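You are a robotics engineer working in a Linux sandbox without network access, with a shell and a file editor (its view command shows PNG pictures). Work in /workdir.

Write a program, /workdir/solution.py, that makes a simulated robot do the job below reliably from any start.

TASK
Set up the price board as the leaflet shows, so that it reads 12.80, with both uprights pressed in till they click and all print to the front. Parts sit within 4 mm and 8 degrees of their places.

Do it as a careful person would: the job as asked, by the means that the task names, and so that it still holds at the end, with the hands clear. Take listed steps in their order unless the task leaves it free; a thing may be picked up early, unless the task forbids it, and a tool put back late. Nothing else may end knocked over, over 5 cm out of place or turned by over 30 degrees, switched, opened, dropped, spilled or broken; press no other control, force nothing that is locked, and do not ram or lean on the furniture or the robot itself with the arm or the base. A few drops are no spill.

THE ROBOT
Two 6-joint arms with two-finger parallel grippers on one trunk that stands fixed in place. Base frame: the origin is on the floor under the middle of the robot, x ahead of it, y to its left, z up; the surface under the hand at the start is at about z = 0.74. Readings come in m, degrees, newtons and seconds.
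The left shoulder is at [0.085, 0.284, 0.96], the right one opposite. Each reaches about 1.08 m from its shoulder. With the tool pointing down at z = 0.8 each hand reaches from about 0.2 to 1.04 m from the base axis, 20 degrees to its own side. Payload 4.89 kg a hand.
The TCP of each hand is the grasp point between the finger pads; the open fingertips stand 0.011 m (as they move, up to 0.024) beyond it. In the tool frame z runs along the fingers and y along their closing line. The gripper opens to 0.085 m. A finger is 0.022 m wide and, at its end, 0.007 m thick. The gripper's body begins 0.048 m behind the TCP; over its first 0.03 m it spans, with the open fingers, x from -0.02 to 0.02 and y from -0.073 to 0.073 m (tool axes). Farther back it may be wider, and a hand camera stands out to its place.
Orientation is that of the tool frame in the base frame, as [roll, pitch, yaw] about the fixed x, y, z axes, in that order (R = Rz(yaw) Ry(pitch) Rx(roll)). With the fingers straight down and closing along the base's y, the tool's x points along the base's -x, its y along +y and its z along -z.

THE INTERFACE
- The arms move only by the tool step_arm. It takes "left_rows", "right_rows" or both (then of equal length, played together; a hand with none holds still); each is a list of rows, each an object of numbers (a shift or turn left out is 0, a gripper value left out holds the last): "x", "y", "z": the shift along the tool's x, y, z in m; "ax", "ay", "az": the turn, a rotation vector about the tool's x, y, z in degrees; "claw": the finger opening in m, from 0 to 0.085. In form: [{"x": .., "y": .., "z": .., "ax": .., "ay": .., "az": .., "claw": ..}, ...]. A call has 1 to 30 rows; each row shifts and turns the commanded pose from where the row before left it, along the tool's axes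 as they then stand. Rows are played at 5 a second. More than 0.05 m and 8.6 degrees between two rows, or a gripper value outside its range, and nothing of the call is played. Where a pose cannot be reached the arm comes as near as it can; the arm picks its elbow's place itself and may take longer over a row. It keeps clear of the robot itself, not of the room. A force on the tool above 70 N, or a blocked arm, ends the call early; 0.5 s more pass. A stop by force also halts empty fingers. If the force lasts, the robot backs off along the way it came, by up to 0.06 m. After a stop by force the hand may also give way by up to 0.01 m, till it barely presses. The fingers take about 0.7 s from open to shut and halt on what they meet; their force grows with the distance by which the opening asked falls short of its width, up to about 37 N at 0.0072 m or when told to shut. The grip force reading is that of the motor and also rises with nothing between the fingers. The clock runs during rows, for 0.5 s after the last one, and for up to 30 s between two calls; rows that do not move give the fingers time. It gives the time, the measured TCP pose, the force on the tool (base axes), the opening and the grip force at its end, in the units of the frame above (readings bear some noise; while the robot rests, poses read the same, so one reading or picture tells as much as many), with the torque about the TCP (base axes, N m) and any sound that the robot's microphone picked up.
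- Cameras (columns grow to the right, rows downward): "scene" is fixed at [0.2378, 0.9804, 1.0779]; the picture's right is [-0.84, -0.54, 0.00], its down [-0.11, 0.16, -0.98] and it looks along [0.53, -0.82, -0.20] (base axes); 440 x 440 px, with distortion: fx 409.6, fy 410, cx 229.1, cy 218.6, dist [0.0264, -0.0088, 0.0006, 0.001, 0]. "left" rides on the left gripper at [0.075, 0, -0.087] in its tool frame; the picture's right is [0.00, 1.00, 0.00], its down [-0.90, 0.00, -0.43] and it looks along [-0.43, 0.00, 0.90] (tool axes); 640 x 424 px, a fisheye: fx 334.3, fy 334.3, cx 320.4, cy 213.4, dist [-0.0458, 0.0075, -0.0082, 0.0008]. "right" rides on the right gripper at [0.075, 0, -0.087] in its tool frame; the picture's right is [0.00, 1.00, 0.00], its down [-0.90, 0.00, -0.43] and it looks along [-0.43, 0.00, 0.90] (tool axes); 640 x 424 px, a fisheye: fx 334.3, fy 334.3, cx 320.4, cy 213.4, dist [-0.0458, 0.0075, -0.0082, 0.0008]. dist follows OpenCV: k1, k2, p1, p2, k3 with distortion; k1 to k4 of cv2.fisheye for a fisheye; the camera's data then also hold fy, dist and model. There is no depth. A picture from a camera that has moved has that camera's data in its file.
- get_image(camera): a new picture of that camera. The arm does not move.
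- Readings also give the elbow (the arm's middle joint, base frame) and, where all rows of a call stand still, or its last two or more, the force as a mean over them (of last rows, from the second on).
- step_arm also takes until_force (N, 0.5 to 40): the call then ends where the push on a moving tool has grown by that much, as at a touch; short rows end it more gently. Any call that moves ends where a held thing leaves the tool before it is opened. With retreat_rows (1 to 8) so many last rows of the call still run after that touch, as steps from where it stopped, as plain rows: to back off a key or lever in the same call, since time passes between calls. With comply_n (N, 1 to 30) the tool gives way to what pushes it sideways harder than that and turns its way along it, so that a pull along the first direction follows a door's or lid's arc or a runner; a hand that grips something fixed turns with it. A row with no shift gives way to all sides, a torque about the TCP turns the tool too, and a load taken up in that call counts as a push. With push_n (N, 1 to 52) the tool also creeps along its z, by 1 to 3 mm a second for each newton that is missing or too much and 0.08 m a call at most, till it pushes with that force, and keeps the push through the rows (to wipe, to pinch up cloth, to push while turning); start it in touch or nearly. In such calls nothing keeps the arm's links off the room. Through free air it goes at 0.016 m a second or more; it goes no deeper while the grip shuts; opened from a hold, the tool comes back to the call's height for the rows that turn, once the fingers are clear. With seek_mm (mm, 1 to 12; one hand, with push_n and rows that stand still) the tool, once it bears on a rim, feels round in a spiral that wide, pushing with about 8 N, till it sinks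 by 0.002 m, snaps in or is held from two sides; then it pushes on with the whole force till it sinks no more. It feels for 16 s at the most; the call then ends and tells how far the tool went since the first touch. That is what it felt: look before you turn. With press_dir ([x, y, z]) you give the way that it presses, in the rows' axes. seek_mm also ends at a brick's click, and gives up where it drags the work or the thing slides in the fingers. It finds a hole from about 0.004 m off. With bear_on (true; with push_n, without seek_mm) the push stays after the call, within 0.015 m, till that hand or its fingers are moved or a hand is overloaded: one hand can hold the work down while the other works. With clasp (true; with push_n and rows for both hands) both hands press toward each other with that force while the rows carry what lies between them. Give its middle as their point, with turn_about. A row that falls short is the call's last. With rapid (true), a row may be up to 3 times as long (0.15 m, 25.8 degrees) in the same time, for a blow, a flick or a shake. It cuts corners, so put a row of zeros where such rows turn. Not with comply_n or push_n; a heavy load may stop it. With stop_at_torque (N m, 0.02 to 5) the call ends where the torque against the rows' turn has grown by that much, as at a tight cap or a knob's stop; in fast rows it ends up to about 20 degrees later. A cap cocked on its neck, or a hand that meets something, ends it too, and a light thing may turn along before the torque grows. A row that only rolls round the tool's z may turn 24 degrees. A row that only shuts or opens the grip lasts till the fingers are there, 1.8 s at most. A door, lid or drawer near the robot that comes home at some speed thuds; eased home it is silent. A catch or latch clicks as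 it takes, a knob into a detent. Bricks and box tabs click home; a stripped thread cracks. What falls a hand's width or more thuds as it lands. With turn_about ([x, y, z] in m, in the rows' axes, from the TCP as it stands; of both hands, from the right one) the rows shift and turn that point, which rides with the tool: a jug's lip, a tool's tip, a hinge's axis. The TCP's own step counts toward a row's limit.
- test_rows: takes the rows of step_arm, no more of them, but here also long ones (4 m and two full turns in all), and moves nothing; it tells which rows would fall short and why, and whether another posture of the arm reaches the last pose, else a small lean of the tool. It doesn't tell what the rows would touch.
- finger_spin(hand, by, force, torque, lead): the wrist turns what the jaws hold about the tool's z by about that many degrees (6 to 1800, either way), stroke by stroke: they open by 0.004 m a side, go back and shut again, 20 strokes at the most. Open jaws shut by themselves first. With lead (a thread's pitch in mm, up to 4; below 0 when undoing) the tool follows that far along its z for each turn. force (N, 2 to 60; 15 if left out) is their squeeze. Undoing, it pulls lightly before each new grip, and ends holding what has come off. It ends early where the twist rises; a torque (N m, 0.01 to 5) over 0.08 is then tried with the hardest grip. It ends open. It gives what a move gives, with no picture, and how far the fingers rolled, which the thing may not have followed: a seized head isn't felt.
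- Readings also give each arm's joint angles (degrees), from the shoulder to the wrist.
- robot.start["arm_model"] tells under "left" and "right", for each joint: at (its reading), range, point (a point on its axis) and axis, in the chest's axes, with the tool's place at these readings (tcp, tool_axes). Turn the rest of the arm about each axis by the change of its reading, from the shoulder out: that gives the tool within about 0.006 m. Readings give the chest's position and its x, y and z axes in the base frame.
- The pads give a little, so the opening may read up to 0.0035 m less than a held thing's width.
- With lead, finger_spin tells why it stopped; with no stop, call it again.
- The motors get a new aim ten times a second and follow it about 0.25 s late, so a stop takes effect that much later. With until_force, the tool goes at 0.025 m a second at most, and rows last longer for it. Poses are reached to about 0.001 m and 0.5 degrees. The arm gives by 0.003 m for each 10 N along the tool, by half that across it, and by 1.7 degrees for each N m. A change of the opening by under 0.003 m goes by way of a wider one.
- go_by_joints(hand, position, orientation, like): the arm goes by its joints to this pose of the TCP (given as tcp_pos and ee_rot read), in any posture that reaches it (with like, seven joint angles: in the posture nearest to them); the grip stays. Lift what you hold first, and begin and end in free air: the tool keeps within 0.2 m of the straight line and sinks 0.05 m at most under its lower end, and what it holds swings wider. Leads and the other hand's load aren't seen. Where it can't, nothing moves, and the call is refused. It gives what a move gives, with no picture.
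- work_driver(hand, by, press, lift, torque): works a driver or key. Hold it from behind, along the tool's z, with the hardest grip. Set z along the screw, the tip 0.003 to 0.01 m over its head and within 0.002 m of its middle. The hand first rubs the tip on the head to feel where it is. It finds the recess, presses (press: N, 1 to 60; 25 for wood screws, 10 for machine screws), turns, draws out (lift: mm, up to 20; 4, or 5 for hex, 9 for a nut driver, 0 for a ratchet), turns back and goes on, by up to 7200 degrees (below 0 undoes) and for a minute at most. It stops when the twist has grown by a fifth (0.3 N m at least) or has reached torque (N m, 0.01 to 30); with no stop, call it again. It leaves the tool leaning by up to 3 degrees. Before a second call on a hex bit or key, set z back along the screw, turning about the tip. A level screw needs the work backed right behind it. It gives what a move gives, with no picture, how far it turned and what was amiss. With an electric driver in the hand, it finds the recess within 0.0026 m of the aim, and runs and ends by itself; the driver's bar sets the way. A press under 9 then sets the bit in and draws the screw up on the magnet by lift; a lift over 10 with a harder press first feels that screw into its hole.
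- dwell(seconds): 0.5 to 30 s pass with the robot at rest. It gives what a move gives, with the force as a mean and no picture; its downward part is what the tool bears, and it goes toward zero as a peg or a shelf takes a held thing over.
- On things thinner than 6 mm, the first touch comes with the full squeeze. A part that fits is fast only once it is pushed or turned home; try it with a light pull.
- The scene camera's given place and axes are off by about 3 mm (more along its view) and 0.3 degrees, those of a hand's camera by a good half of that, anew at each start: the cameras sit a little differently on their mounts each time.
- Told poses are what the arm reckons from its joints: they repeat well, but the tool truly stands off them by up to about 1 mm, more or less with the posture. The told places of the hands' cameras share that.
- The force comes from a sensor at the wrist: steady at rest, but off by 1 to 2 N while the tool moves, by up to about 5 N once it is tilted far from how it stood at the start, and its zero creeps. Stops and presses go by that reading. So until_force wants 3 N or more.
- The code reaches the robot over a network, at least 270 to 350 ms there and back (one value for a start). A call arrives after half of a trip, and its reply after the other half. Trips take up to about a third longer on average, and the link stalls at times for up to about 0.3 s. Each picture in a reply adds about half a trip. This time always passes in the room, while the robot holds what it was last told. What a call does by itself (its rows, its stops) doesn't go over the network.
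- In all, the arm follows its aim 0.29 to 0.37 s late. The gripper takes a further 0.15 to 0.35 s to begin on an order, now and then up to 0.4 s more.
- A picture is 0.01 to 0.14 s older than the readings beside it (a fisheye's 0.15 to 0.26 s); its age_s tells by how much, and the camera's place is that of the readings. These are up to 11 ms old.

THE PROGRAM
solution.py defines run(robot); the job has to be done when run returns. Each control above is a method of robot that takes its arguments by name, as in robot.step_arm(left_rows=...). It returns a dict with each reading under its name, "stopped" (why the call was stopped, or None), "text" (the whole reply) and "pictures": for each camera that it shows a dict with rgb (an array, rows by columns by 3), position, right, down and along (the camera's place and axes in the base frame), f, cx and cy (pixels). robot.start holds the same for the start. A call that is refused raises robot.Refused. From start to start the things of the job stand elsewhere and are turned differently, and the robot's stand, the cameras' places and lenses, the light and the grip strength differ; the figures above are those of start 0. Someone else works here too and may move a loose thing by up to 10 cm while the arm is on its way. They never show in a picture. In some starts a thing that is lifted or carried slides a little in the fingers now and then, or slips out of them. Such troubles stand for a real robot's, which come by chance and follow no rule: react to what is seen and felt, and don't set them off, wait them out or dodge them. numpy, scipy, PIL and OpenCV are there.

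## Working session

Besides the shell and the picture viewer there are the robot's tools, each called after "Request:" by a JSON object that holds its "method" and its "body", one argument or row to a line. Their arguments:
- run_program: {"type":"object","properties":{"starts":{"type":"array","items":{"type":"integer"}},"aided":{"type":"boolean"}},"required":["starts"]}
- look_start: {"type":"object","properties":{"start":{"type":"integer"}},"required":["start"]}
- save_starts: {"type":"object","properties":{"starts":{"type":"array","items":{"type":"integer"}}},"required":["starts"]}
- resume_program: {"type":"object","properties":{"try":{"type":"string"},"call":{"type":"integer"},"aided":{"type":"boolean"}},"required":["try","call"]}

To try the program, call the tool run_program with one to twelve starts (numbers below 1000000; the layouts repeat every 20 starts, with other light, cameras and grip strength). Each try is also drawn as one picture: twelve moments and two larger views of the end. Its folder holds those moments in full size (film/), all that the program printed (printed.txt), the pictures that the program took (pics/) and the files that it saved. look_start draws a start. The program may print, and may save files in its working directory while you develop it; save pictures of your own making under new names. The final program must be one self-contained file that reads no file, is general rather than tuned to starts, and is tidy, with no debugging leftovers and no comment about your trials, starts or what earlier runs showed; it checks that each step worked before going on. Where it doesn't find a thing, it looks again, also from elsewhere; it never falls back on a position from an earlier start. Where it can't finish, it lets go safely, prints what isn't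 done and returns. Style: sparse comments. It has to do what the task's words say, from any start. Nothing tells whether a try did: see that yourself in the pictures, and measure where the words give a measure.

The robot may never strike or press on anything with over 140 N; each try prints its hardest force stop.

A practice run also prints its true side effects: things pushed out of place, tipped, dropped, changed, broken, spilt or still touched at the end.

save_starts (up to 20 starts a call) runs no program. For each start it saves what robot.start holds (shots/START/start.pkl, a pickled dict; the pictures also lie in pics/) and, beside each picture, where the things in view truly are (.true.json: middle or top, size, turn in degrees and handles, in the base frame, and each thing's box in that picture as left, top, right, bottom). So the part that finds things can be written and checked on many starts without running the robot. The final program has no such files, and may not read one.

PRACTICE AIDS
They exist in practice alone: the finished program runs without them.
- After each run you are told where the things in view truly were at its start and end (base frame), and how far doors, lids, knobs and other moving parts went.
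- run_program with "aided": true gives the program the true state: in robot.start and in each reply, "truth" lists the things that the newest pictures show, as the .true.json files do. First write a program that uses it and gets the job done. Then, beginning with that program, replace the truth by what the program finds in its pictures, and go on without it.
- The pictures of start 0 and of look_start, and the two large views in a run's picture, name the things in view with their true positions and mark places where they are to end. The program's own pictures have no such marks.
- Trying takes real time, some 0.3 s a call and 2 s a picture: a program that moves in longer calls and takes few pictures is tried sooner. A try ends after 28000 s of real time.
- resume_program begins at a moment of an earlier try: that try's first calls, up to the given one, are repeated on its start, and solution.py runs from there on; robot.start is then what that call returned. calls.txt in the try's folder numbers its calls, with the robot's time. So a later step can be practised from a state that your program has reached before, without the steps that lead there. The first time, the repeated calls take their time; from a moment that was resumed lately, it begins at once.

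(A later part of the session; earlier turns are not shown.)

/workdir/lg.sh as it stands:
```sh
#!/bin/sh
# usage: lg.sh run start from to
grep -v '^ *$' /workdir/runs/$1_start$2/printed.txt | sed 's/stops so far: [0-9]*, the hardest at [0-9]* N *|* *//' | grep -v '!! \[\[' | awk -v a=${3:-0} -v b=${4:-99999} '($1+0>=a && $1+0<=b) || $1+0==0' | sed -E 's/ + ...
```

View /workdir/runs/033_start214/film.png

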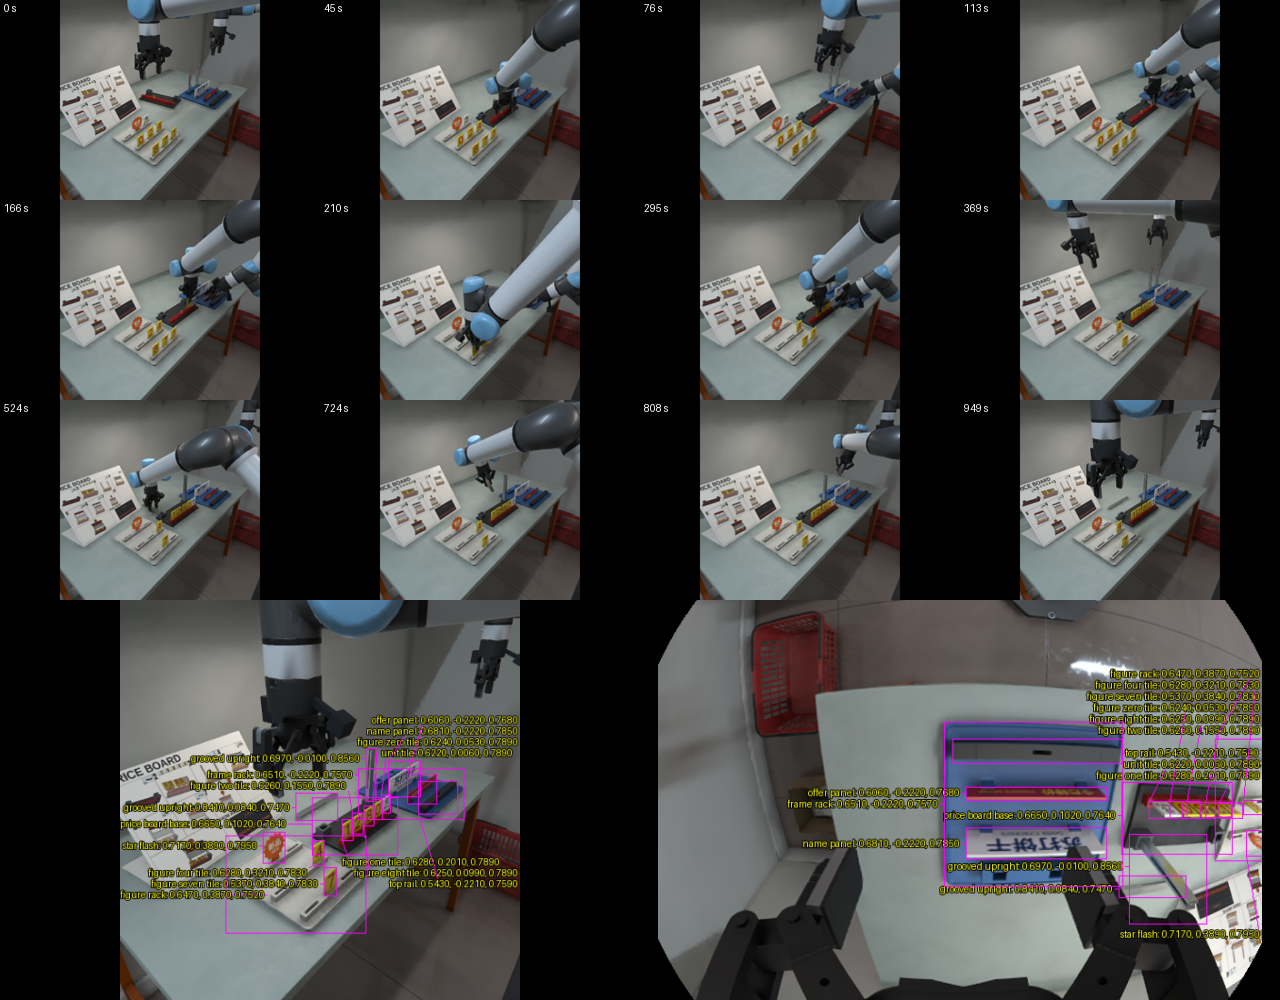

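```bash
cd /workdir && cat src/h_find.py; cat dev/dbg.py; cat dev/vis.py dev/crop.py
```

```text
# ---------------------------------------------------------------- finding a part that has fallen

class Finder:
    """Takes pictures of the table before a part is lifted, and finds the part by what has changed in them."""

    def __init__(self, table):
        self.table, self.rig = table, table.rig
        self.before, self.vacated, self.oriented = [], None, True

    def tour(self):
        views, middle = [], self.table.middle()
        for eye, aim, yaw in (((0.1, 0.38), (0.1, 0.1), -90), ((-0.22, 0.18), (0.08, 0.14), 0)):
            self.table.arrange({hand: self.rig.viewpoint(hand, middle + (eye[0], eye[1] * hand.side, 0.44),
                                                         middle + (aim[0], aim[1] * hand.side, 0), yaw * hand.side)
                                for hand in self.rig.hands})
            views += [self.rig.look(hand) for hand in self.rig.hands]
        return views

    def refresh(self, views):
        """Brings the places of the large things up to date. Gives those that were not made out."""
        table = self.table
        return [thing for thing in (table.base, table.figure_rack, table.frame_rack, table.rail)
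                if not (thing.carrier or thing.lost or thing.fallen)
                and not (table.confirm(thing, views) or table.find(thing, views, thing.pose[:3, 3]))]

    def remember(self, part):
        self.before = self.tour()
        for thing in self.refresh(self.before):
            self.table.locate(thing, self.rig.left if thing is self.table.figure_rack else self.rig.right)
        self.vacated, self.oriented = (part.pose, part.shape), part.sightings is None

    def close_views(self, pose, shape):
        """Three pictures of the shape at this pose, from near and from different sides."""
        table, views, sides = self.table, [], []
        target, points = apply(pose, shape.middle), apply(pose, shape.skin[::len(shape.skin) // 30]) + 0.004 * UP
        hands = sorted(self.rig.hands, key=lambda hand: hand.side * (table.middle()[1] - target[1]))
        stances = lattice((0.22, 0.3, 0.37), hands, (55, 75)) + lattice((0.25, 0.35, 0.45), hands, (40, 27))
        bearings = (0, -80, 80, -40, 40, -60, 60, -125, 125)
        for least, (distance, hand, rise), bearing in lattice((0.7, 0.35), stances, bearings):
            bearing *= hand.side
            side = turn(y=rise, z=bearing)[:3, 0]
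            eye = target - distance * side
            hidden = [solid.hides(apply(inv(T), eye), apply(inv(T), points)) for T, solid in table.solids()]
            if np.any(hidden, axis=0).mean() > 1 - least or any(side @ other > 0.93 for other in sides):
                continue
            goals = [self.rig.viewpoint(hand, eye, target, yaw) for yaw in (np.clip(bearing, -90, 90), 0)]
            if any(table.room(hand, goal, arms=False) > 0.012 and table.visit(hand, goal) for goal in goals):
                views.append(self.rig.look(hand))
                sides.append(side)
                if len(views) == 3:
                    break
        return views

    def rough_poses(self, part, views, likely):
        """The region score, and groups of poses near which the part may be, the most telling first."""
        table, shape, rng = self.table, part.shape, self.table.rng
        probes = [Probe(view, table.solids()) for view in views]
        changes = [change_map(probe, before, table.z, self.vacated) for probe, before in zip(probes, self.before)]
        region, above = region_scorer(probes, changes, shape), support_scorer([], shape, table.z)
        groups = [np.array(poses) for poses in (likely[:1], likely[1:]) if poses]
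        for _ in range(3):
            rest = region_scorer(probes, changes, shape)
            starts = fallen_poses(probes, changes, shape, table.z, table.holds, rng)
            if len(starts):
                poses = climb(lambda P: rest(P) + 0.002 * above(P), starts, 8, shape.middle, 60)[1]
                spots = carry(poses, shape.middle[None])[:, 0]
                groups.append(poses[np.linalg.norm(spots - spots[0], axis=1) < 0.05])
                changes = [change - np.maximum(change, 0) * covered(probe.view, poses[0], shape)
                           for probe, change in zip(probes, changes)]
        edges, found = edge_scorer(probes, shape), []
        for group in groups:
            starts = np.vstack([group, scatter(np.repeat(group, 600 // len(group), axis=0), 3, shape.middle, rng)])
            scores, poses = climb(lambda P: edges(P) + 10 * region(P) + 0.3 * above(P).clip(-1, 0),
                                  starts, 2.5, shape.middle, 15, 8)
            if table.holds(apply(poses[0], shape.middle)):
                found.append((scores[0], np.vstack([poses, group])))
        return region, [group for _, group in sorted(found, key=lambda item: -item[0])]

    def pin_down(self, part, views, region, poses, likely):
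        """The body that best suits the near pictures, starting from these poses. At a likely pose a slot holds it."""
        table, shape, likely = self.table, part.shape, np.array(likely)
        near = [solid for solid in table.solids() if gap(poses[0], shape, *solid) < FAR]
        probes = [Probe(view, table.solids()) for view in views]
        looks, outline = part_scorer(probes, part, poses[0]), edge_scorer(probes, shape, 3)
        support = support_scorer(near, shape, table.z)

        def score(P):
            off = carry(P, shape.middle[None]) - carry(likely, shape.middle[None])[:, 0]
            slotted = (np.linalg.norm(off * (1, 1, 0.35), axis=-1) < 0.004).any(1)
            return looks(P) + 10 * region(P) + 1.5 * support(P) * ~slotted

        swings = 0.06 / np.hypot(np.roll(shape.size, 1), np.roll(shape.size, 2)) / DEG
        wide = scatter(np.repeat(poses[:1], 6000, axis=0), (8, 8, 8, *swings), shape.middle, table.rng)
        wide = climb(lambda P: outline(P) + 10 * region(P), wide, 6, shape.middle, 150)[1]
        close = scatter(np.repeat(poses, 1500 // len(poses), axis=0), 4, shape.middle, table.rng)
        likely_near = [pose for pose in likely if gap(poses[0], shape, pose, shape) < 0.01]
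        poses = climb(score, np.array([*poses, *likely_near, *wide[:20], *close]), 2.5, shape.middle, 40, 12)[1]
        body = Body(shape, poses[0], (2, 2, 2, 2, 2, 2), shift(*shape.middle), reach=4)
        return body, table.measure(views, {part: body})

    def seek(self, part, likely=()):
        """Finds the part. Near where it stood, or near one of the likely poses, it is taken to be turned as there."""
        table, shape = self.table, part.shape
        likely = [self.vacated[0], *likely]
        table.doubts = [(pose, shape) for pose in likely]
        views = self.tour()
        self.refresh(views)
        region, groups = self.rough_poses(part, views, likely)
        results = []
        for group in groups:
            table.doubts = [(pose, shape) for pose in likely + [group[0]]]
            views = self.close_views(group[0], shape)
            if len(views) > 1:
                results.append(self.pin_down(part, views, region, group, likely))
                if results[-1][0].match > 0.75 and results[-1][0].seen > 30:
                    break
        body, views = max(results, key=lambda result: result[0].match * min(result[0].seen, 30), default=(None, None))
        if not body or body.match < 0.6 or body.seen < 20:
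            raise Trouble(f'the {part.name} fell and was not found again')
        part.pose, part.lost, part.fallen, table.doubts = body.pose, False, True, []
        part.sightings = [(view, body.pose) for view in views]
        for pose, way in lattice(likely if self.oriented else likely[1:], turnings(shape)):
            if np.all(np.less(apart(body.pose @ way, pose), (0.035, 12))):
                part.pose, part.sightings = body.pose @ way, None

import pickle, time as _time, traceback
np.set_printoptions(precision=1,suppress=True,linewidth=200)
SHOTS=[]; CASES=[]; G={}
def log(*a): print('%4d'%G['rig'].reply['time'] if 'rig' in G else '',*a)
def d6(A,B): return untwist(inv(A)@B)/np.repeat([MM,DEG],3)
def wrapm(cls,name):
    def deco(f):
        old=getattr(cls,name); setattr(cls,name,lambda self,*a,**k:f(old,self,*a,**k))
    return deco
@wrapm(Table,'__init__')
def _(old,self,rig): old(self,rig); G['rig']=rig; G['table']=self
@wrapm(Rig,'look')
def _(old,self,hand,*a,**k):
    v=old(self,hand,*a,**k); t=G['table']; v.no=len(SHOTS)
    for th in self.reply.get('truth',{}).get('things',[]) if isinstance(self.reply.get('truth'),dict) else self.reply.get('truth',[]): G.setdefault('truth',{}).setdefault(th['name'],[]).append((len(SHOTS),th))
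    SHOTS.append(dict(hand=hand.name,rgb=v.rgb.astype(np.uint8),focal=v.focal,centre=v.centre,dist=v.dist,pose=v.pose.copy(),mend=hand.mend.copy(),
       tools={h.name:(h.pose.copy(),h.width) for h in self.hands},joints={h.name:self.reply[h.name+'_joint angles'] for h in self.hands},t=self.reply['time'],tag=G.get('tag',''),edge=t.edge,
       things=[(x.name,x.pose if x in t.known() else None,getattr(x.carrier,'name',None)) for x in t.things]))
    return v
@wrapm(Rig,'take')
def _(old,self,reply):
    old(self,reply)
    ex=[l.split('; the commanded')[0] for l in reply['text'].split('\n') if not l.startswith(('left','right','chest','time','truth')) and l.strip() and 'as much as was asked' not in l and 'stops so far' not in l and 'picture' not in l.lower()]
    if reply.get('stopped'): G['stop']=(reply['stopped'][:60],[(h.pose.copy(),h.force) for h in self.hands])
    if ex: log('!!',' | '.join(ex)[:160],[(h.pose[:3,3]/MM).round().tolist()+[round(h.width/MM,1)] for h in self.hands])
_print=print
def print(*a,**k):
    import sys
    if a and a[0] in ('Stopped:','The hands are not clear:') and not isinstance(a[1],Trouble): _print(traceback.format_exc()[-900:])
    _print(*a,**k)
def _tinit(self,*a): Exception.__init__(self,*a); log('TROUBLE',*a)
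Trouble.__init__=_tinit
@wrapm(Table,'measure')
def _(old,self,views,bodies,*a,**k):
    r=old(self,views,bodies,*a,**k); G.setdefault('meas',[]).append((bodies,[getattr(v,'no',-1) for v in views])); return r
def meas():
    if not G['meas']: return ''
    bs,nos=max(G['meas'],key=lambda m:list(m[0].values())[-1].seen*list(m[0].values())[-1].match)
    return '#%s '%nos[0]+' '.join('%s %.2f/%d'%(t.name[:2],b.match,b.seen) for t,b in bs.items())
def f1(v): return '['+' '.join('%.1f'%x for x in np.ravel(v))+']'
@wrapm(Thing,'credit')
def _(old,self,body,views):
    G['like']=max([G.get('like',-1)]+[s for s in [likeness(m,v,body.pose) for m in self.marks for v in views] if s is not None]); return old(self,body,views)
@wrapm(Fitter,'sight')
def _(old,self,job,*a,**k):
    G['meas']=[]; G['like']=-1; p=job.part.pose; G['tag']='sight '+job.part.name; r=old(self,job,*a,**k)
    m=d6(p,job.part.pose)
    log('  sight' if r else '  NOSIGHT',meas(),'L%.2f'%G['like'],'MOVED '+f1(m) if np.abs(m).max()>2 else '','at',f1(d6(self.seat(job),job.part.pose))); return r
@wrapm(Fitter,'watch')
def _(old,self,job,hand,*a):
    r=old(self,job,hand,*a)
    if not r: log('  NOWATCH')
    return r
@wrapm(Handler,'sight_held')
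def _(old,self,part):
    G['meas']=[]; G['like']=-1; p=part.pose; G['tag']='held '+part.name; old(self,part); log('  held',meas(),'L%.2f'%G['like'],f1(d6(p,part.pose)))
@wrapm(Fitter,'bring')
def _(old,self,job,h,f):
    r=old(self,job,h,f)
    if r or h<0: log('  bring',h,bool(r),f1(d6(self.seat(job),job.part.pose)))
    return r
@wrapm(Fitter,'fit_part')
def _(old,self,job):
    G['tag']='ref '+job.part.name; G['job']=job; log('PART',job.part.name,'call',G['calls']); save_state(job); old(self,job)
@wrapm(Fitter,'press')
def _(old,self,job,hand): log('  PRESS',self.offset(job)); old(self,job,hand)
@wrapm(Fitter,'misplaced')
def _(old,self,jobs):
    G['meas']=[]; G['tag']='final'; r=old(self,jobs); bs=G['meas'][-1][0]; log('final',' '.join('%s %.2f/%.1f'%(j.part.name[:2],bs[j.part].match,apart(bs[j.part].pose,self.seat(j))[0]/MM) for j in jobs if j.part in bs)); return r
@wrapm(Handler,'close_on')
def _(old,self,hand,part,grip):
    G['tag']='take '+part.name; G['stop']=None; r=old(self,hand,part,grip); g=grip.pose
    if not r and G['stop']: log('  stop',G['stop'][0],f1(d6(part.pose@g,G['stop'][1][hand.side<0][0])),[f1(x[1]) for x in G['stop'][1]])
    log('  close',r,hand.name,'w %.1f/%.1f'%(hand.width/MM,grip.width/MM),'feels'*int(grip.feels),'c','xyz'[np.abs(g[:3,1]).argmax()],'d',f1(g[:3,2]),f1(g[:3,3]/MM),'world',f1(hand.pose[:3,2]),'off',f1(d6(part.pose@g,hand.pose)[:3]) if r else ''); return r
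@wrapm(Handler,'meet')
def _(old,self,part,visits):
    t0=_time.process_time(); r=old(self,part,visits); log('  meet',len(visits),r,[(h.pose[:3,3]/MM,h.pose[:3,2]) for h in self.rig.hands],'%.0fs'%(_time.process_time()-t0)); return r
@wrapm(Handler,'recognise')
def _(old,self,part):
    if part.sightings is None: return []
    sc=[[likeness(m,v,p@w) for m in part.marks for v,p in part.sightings] for w in turnings(part.shape)]
    r=old(self,part); log('  recognise',len(r),[[round(float(s),2) for s in row if s is not None] for row in sc]); return r
@wrapm(Finder,'seek')
def _(old,self,part,*a):
    G['tag']='seek '+part.name; case=dict(name=part.name,index=self.table.things.index(part),first=len(SHOTS),before=[v.no for v in self.before],vacated=self.vacated[0],likely=list(a[0]) if a else [],marks=[(m.points,m.normal,m.shades) for m in part.marks],tries=[])
    CASES.append(case); t0=_time.process_time(); old(self,part,*a); case['pose']=part.pose
    log('  found',apply(part.pose,part.shape.middle)/MM,'up',part.pose[2,:3].round(2).tolist(),'%.0fs'%(_time.process_time()-t0))
@wrapm(Finder,'pin_down')
def _(old,self,part,views,region,poses,likely):
    G['meas']=[]; r=old(self,part,views,region,poses,likely); CASES[-1]['tries'].append(([v.no for v in views],poses,r[0].pose)); log('  pin',meas(),'region %.2f %.2f'%(region(poses[:1])[0],region(r[0].pose[None])[0]),apply(r[0].pose,part.shape.middle)/MM); return r
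@wrapm(Handler,'nudge')
def _(old,self,part):
    log('  NUDGE'); og=self.rig.go
    def go(h,*r,**k):
        a=h.aim; x=og(h,*r,**k)
        if k.get('until_force'): log('   push',h.name,f1(h.pose[:3,2]),'asked',f1((r[0]-a)[:3,3]/MM),'went',f1((h.pose-a)[:3,3]/MM),'z %.1f'%((h.pose[2,3]+h.pose[2,2]*tip_depth(0))/MM),f1(h.force),bool(x))
        return x
    self.rig.go=go
    try: old(self,part)
    finally: del self.rig.go
@wrapm(BaseMover,'step')
def _(old,self): log('base',flat(self.base.pose)*[1000,1000,1]); old(self)
def dump(): pickle.dump(SHOTS,open('shots.pkl','wb')); pickle.dump(dict(cases=CASES,states=G.get('states'),truth=G.get('truth'),marks=[[(m.points,m.normal,m.shades) for m in t.marks] for t in G['table'].things]),open('cases.pkl','wb'))
class Counter:
    def __init__(s,r): s._r=r; G['calls']=0
    def __getattr__(s,n):
        v=getattr(s._r,n)
        if n in ('step_arm','get_image','dwell','go_by_joints','test_rows'):
            def f(*a,**k): G['calls']+=1; return v(*a,**k)
            return f
        return v
def save_state(job):
    t=G['table']
    G.setdefault('states',{})[G['calls']]=dict(job=t.things.index(job.part),edge=t.edge,
      things=[(x.name,x.pose,t.things.index(x.carrier) if x.carrier else None,[(m.points,m.normal,m.shades) for m in x.marks]) for x in t.things],
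      hands=[{k:v for k,v in h.__dict__.items()} for h in t.rig.hands])
def load_state(robot,run,call):
    S=pickle.load(open('/workdir/runs/%s/cases.pkl'%run,'rb'))['states'][call]
    rig=Rig.__new__(Rig); rig.robot=robot; rig.reply=dict(robot.start,time=robot.start.get('time',0)); rig.clicked=False; rig.hands=[]
    for d in S['hands']: h=Hand.__new__(Hand); h.__dict__.update(d); rig.hands.append(h)
    rig.left,rig.right=rig.hands; t=Table(rig); t.edge=S['edge']
    for x,(n,p,c,ms) in zip(t.things,S['things']): x.name=n; x.carrier=None; x.offset=p; x.marks=[Mark(*m) for m in ms]
    for x,(n,p,c,ms) in zip(t.things,S['things']): x.pass_to(None if c is None else t.things[c])
    f=Fitter(t); jobs=f.fittings(); i=[j.part for j in jobs].index(t.things[S['job']])
    for j in jobs[:i]: f.join(j)
    return t,f,jobs,i
_run=run
def run(robot):
    robot=Counter(robot)
    try: _run(robot)
    except Exception: print(traceback.format_exc()[-900:])
    dump(); log('cpu %.0f'%_time.process_time())
    print((' '*100+'\n')*22)
@wrapm(Fitter,'clear_rail')
def _(old,self,*a): log('  CLEAR RAIL',a); old(self,*a); log('  rail at',f1(apply(inv(self.table.frame_rack.pose),self.table.rail.pose[:3,3])/MM))
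import sys,pickle,json,glob,os
sys.path.insert(0,'/workdir/dev')
from mont import mont,lab
for _f in sorted(glob.glob('/workdir/src/*.py')): exec(compile(open(_f).read(),_f,'exec'))
np.set_printoptions(precision=2,suppress=True,linewidth=170)
MOUNT0=shift(0.075,0,-0.0878); MOUNT0[:3,:3]=np.array([[0,1,0],[-0.9027,0,-0.4302],[-0.4302,0,0.9027]]).T
def mkview(p,width=0.085):
    T=camera_pose(p); tool=T@inv(MOUNT0)
    if 'read' in p:
        h=min(['left','right'],key=lambda h:np.linalg.norm(p['read'][h+'_tcp_pos']-tool[:3,3])); width=p['read'][h+'_width']
    return View(p,screens=[(tool,gripper_shape(width))])
def draw(view,bodies,s=2,crop=None,g=0.7,flip=True,dots=True):
    im=(255*(view.rgb[:,:,::-1]/255)**g).astype(np.uint8); im=cv2.resize(im,None,fx=s,fy=s,interpolation=cv2.INTER_CUBIC)
    solids=[(b.pose,b.shape) for b in bodies]; al=[]
    for b in bodies:
        if not len(b.shape.edges): continue
        t=Trace(view,b,solids,3)
        if not t.size: continue
        f,w=t.peaks(1.0); al.append(t.uv)
        for uv,n,ff,ww in zip(t.uv,t.normal,f,w):
            d=np.array([n[1],-n[0]])*2
            P=lambda q:tuple(np.round(((q+0.5)*s-0.5)*16).astype(int))
            cv2.line(im,P(uv-d),P(uv+d),(0,255,0) if abs(ff)<1 and ww>0.3 else (255,0,255),1,cv2.LINE_AA,4)
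    if crop is True and al:
        al=np.vstack(al); crop=[max(0,al[:,0].min()-15),max(0,al[:,1].min()-15),al[:,0].max()+15,al[:,1].max()+15]
    if crop is not None and crop is not True: im=im[int(crop[1]*s):int(crop[3]*s),int(crop[0]*s):int(crop[2]*s)]
    return np.ascontiguousarray(im[::-1,::-1]) if flip and view.fisheye else im
def truth(s):
    th={}
    for c in ['scene','left','right']:
        for t in json.load(open(f'/workdir/shots/{s%20}/pics/000_{c}.true.json'))['things']:
            th[(t['name'],tuple(t['centre']))]=t
    out={}
    for k,t in th.items(): out.setdefault(k[0],[]).append(t)
    return out
def tpose(t): return planar(t['centre'][0],t['centre'][1],t['yaw'],t['foot_top_z'][0])
def ortho(view,T,ur,vr,res=0.25,g=0.7,step=10):
    U,V=np.meshgrid(np.arange(ur[0],ur[1],res),np.arange(vr[1],vr[0],-res))
    im=view.sample(view.project(apply(T,np.stack([U,V,0*U],-1)*MM)))[:,:,::-1]
    im=np.ascontiguousarray((255*np.clip(im/255,0,1)**g).astype(np.uint8))
    for u in np.arange(np.ceil(ur[0]/step),ur[1]/step)*step:
        x=int(round((u-ur[0])/res)); cv2.line(im,(x,0),(x,8),(0,255,0)); cv2.putText(im,'%d'%u,(x-10,20),0,0.35,(0,255,0))
    for v in np.arange(np.ceil(vr[0]/step),vr[1]/step)*step:
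        y=int(round((vr[1]-v)/res)); cv2.line(im,(0,y),(8,y),(0,255,0)); cv2.putText(im,'%d'%v,(10,y+4),0,0.35,(0,255,0))
    return im
from scipy.optimize import least_squares
def fitdims(build,D,free,groups,laps=3,extra=[],cam=(1.0,0.15),tie=True):
    """groups: list of (views, pose). Fits dims, poses and cameras."""
    D=dict(D); groups=[[v,T] for v,T in groups]
    for lap in range(laps):
        sh=build(D); obs=[]
        for gi,g in enumerate(groups):
            b=Body(sh,g[1],(3,3,0.01,0.01,0.01,1),reach=8 if lap==0 else 2); 
            for v in g[0]:
                if not hasattr(v,'p0'): v.p0=v.pose
                v.pose=v.p0 if lap==0 else v.pose
            fit(g[0],[b],cam); g[1]=b.pose
            for v in g[0]:
                t=Trace(v,b,[(b.pose,sh)],4)
                if not t.size: continue
                f,w=t.peaks(2.0 if lap==0 else 1.2); obs.append((gi,v,t,f,w))
        def un(x):
            d=dict(D); d.update(zip(free,x[:len(free)])); return d
        n=len(free)
        def res(x):
            s=build(un(x)); r=[]
            for k,(gi,v,t,f,w) in enumerate(obs):
                P=s.edges[t.edge,0]*(1-t.along[:,None])+s.edges[t.edge,1]*t.along[:,None]
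                c=x[n+6*k:n+6*k+6]; Tc=v.pose@twist(c*np.repeat([MM,DEG],3))
                r.append(np.sqrt(w)*(((v.project(apply(groups[gi][1],P),Tc)-t.uv)*t.normal).sum(1)-f))
                r.append(0.3*untwist(inv(v.p0)@Tc)/np.repeat([cam[0]*MM,cam[1]*DEG],3))
            return np.concatenate(r+[(x[:n]-[D[k] for k in free])*0.05])
        x=least_squares(res,np.r_[[D[k] for k in free],np.zeros(6*len(obs))],loss='soft_l1',f_scale=0.3,max_nfev=15).x
        D=un(x)
        for k,o in enumerate(obs): o[1].pose=o[1].pose@twist(x[n+6*k:n+6*k+6]*np.repeat([MM,DEG],3))
        r=res(x); print('lap',lap,'med',np.median(np.abs(r[r!=0])).round(3))
    print({k:round(float(D[k]),2) for k in free})
    return D,groups
def load(run,start='*'):
    f=glob.glob('/workdir/runs/%03d_start%s/shots.pkl'%(run,start))[0]; out=[]
    for s in pickle.load(open(f,'rb')):
        v=View(dict(rgb=s['rgb'],f=s['focal'][0],fy=s['focal'][1],cx=s['centre'][0],cy=s['centre'][1],dist=s['dist'],model='fisheye'),s['pose'],[(T,gripper_shape(w)) for T,w in s['tools'].values()])
        v.s=s; v.tool=s['tools'][s['hand']][0]; v.width=s['tools'][s['hand']][1]; out.append(v)
    return out
def sheet(V,idx,n=3,s=1,g=0.8):
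    mont([lab((255*(V[i].rgb[::-1,::-1,::-1]/255)**g).astype(np.uint8),'%d %s'%(i,V[i].s['tag'])) for i in idx],'/workdir/v/a.png',n,s)
def tags(V): print(' '.join('%d%s:%s'%(i,v.s['hand'][0],v.s['tag'].replace(' ','_')) for i,v in enumerate(V) if i==0 or v.s['tag']!=V[i-1].s['tag']))
def restore(run,start,i,V=None,C=None):
    """A table as it was known at shot i."""
    V=V or load(run,start); s=V[i].s
    C=C or pickle.load(open('/workdir/runs/%03d_start%d/cases.pkl'%(run,start),'rb'))
    class R: pass
    r=R(); r.start=pickle.load(open(f'/workdir/shots/{start%20}/start.pkl','rb'))
    rig=Rig(r); t=Table(rig); t.edge=s['edge']
    for h in rig.hands: h.pose,h.width=s['tools'][h.name]; h.aim=h.pose; h.claw=min(h.width,OPEN); h.joints=s['joints'][h.name]
    for x,(n,p,c),ms in zip(t.things,s['things'],C['marks']):
        x.name=n; x.carrier=None; x.offset=p if p is not None else np.eye(4); x.lost=p is None; x.marks=list(MARKS.get(x.shape,())) or [Mark(*m) for m in ms]
    by={x.name:x for x in t.things[:3]}; by.update({h.name:h for h in rig.hands})
    for x,(n,p,c) in zip(t.things,s['things']):
        x.pass_to(by.get(c))
        if c in ('left','right'): by[c].holds=by[c].width
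    t.base.surveyed=t.base.pose
    for x,seat in zip(t.uprights+[t.rail],[(SOCKET_X,SOCKET_Y,SEAT),(-SOCKET_X,SOCKET_Y,SEAT),(0,SOCKET_Y,UPRIGHT_TOP-16)]):
        if x.carrier is t.base and not x.lost and s['tag'].split(' ',1)[-1]!=x.name: x.offset=at(*seat); t.frame.append(x)
    return rig,t,V
exec(open('/workdir/dev/vis.py').read())
def crops(V,idx,P,r=80,s=2.5,n=3,bodies=None):
    ims=[]
    for i in idx:
        v=V[i]; u=v.project(np.array(P)*MM); x,y=int(np.clip(u[0],r,640-r)),int(np.clip(u[1],r,424-r))
        im=draw(v,bodies(i) if bodies else [],s,[x-r,y-r,x+r,y+r])
        ims.append(lab(im,str(i)))
    mont(ims,'/workdir/v/a.png',n,1)
```

```bash
cd /workdir && ./lg.sh 033 214 380 540 220 | tail -40; grep -n "MARKS\|def likeness\|class Mark\|def turnings\|def shades\|def face_points" src/*.py
```

```text
 394 close True right w 20.1/20.0 feels c x d [0.0 0.7 -0.7] [0.0 -17.8 109.8] world [0.7 -0.0 -0.7] off [0.4 0.1 5.8]
 400 sight #82 ba 0.92/133 up 0.97/37 L-1.00 MOVED [0.1 -3.4 2.8 -0.7 0.1 0.0] at [0.5 -3.2 149.8 -1.0 0.0 0.1]
 408 sight #84 ba 0.93/152 up 0.97/62 L-1.00 MOVED [-0.0 -0.6 2.2 0.1 0.0 -0.1] at [0.6 -1.5 40.5 0.0 0.3 0.1]
 414 sight #86 ba 0.90/137 up 0.95/58 L-1.00 at [0.2 -0.1 14.4 0.3 -0.1 0.1]
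 418 !! heard: snap [[668.0, 110.0, 885.0, 85.3], [682.0, -10.0, 862.0, 20.1]]
 418 bring -5 True [-0.3 0.7 1.7 0.4 0.3 0.1]
 423 sight #88 ba 0.86/176 up 1.00/113 L0.89 at [0.0 -0.4 1.7 -0.1 -0.0 0.1]
 423 PART upright call 220
 457 close True right w 20.1/20.0 feels c x d [0.0 0.7 -0.7] [0.0 -17.8 109.8] world [0.7 -0.0 -0.7] off [-0.1 0.3 5.9]
 465 !! heard: thud | stopped in row 26 (right hand): the held thing left the tool [[672.0, 334.0, 886.0, 85.3], [683.0, 212.0, 1099.0, 0.0]]
 465 TROUBLE a part slipped out of the right hand
 503 pin #99 up 0.90/284 region 1.15 1.05 [804.7 177.3 755.7]
 503 found [804.7 177.3 755.7] up [-0.0, 1.0, -0.08] 17s
 503 recognise 1 [[0.84], [0.76, 0.7, 0.69]]
 526 close True left w 20.1/20.0 c x d [0.0 -1.0 0.0] [0.0 13.2 100.0] world [-0.1 -0.0 -1.0] off [1.0 0.6 -0.1]
 534 recognise 1 [[0.84], [0.76, 0.7, 0.69]]
Stopped: the upright is not fitted: it cannot be seen which way the upright is turned
Not in place: upright, name panel, offer panel, top rail, star
src/b_shapes.py:255:class Mark:
src/b_shapes.py:263:def face_points(middle, size):
src/b_shapes.py:274:MARKS = {UPRIGHT: [Mark(face_points((10 * k, 0, 162), (0, 8.5, 48)), np.array((k, 0, 0))) for k in (-1, 1)],
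src/b_shapes.py:279:def turnings(shape):
src/d_wide.py:239:def shades(view, points):
src/d_wide.py:245:def likeness(mark, view, pose):
src/f_table.py:19:        self.marks = list(MARKS.get(shape, ()))
src/f_table.py:41:        return [] if self.shape in MARKS else self.marks
src/j_fit.py:94:        ways = [turn()] + [turn(z=180)] * (job.part.shape in MARKS)
```

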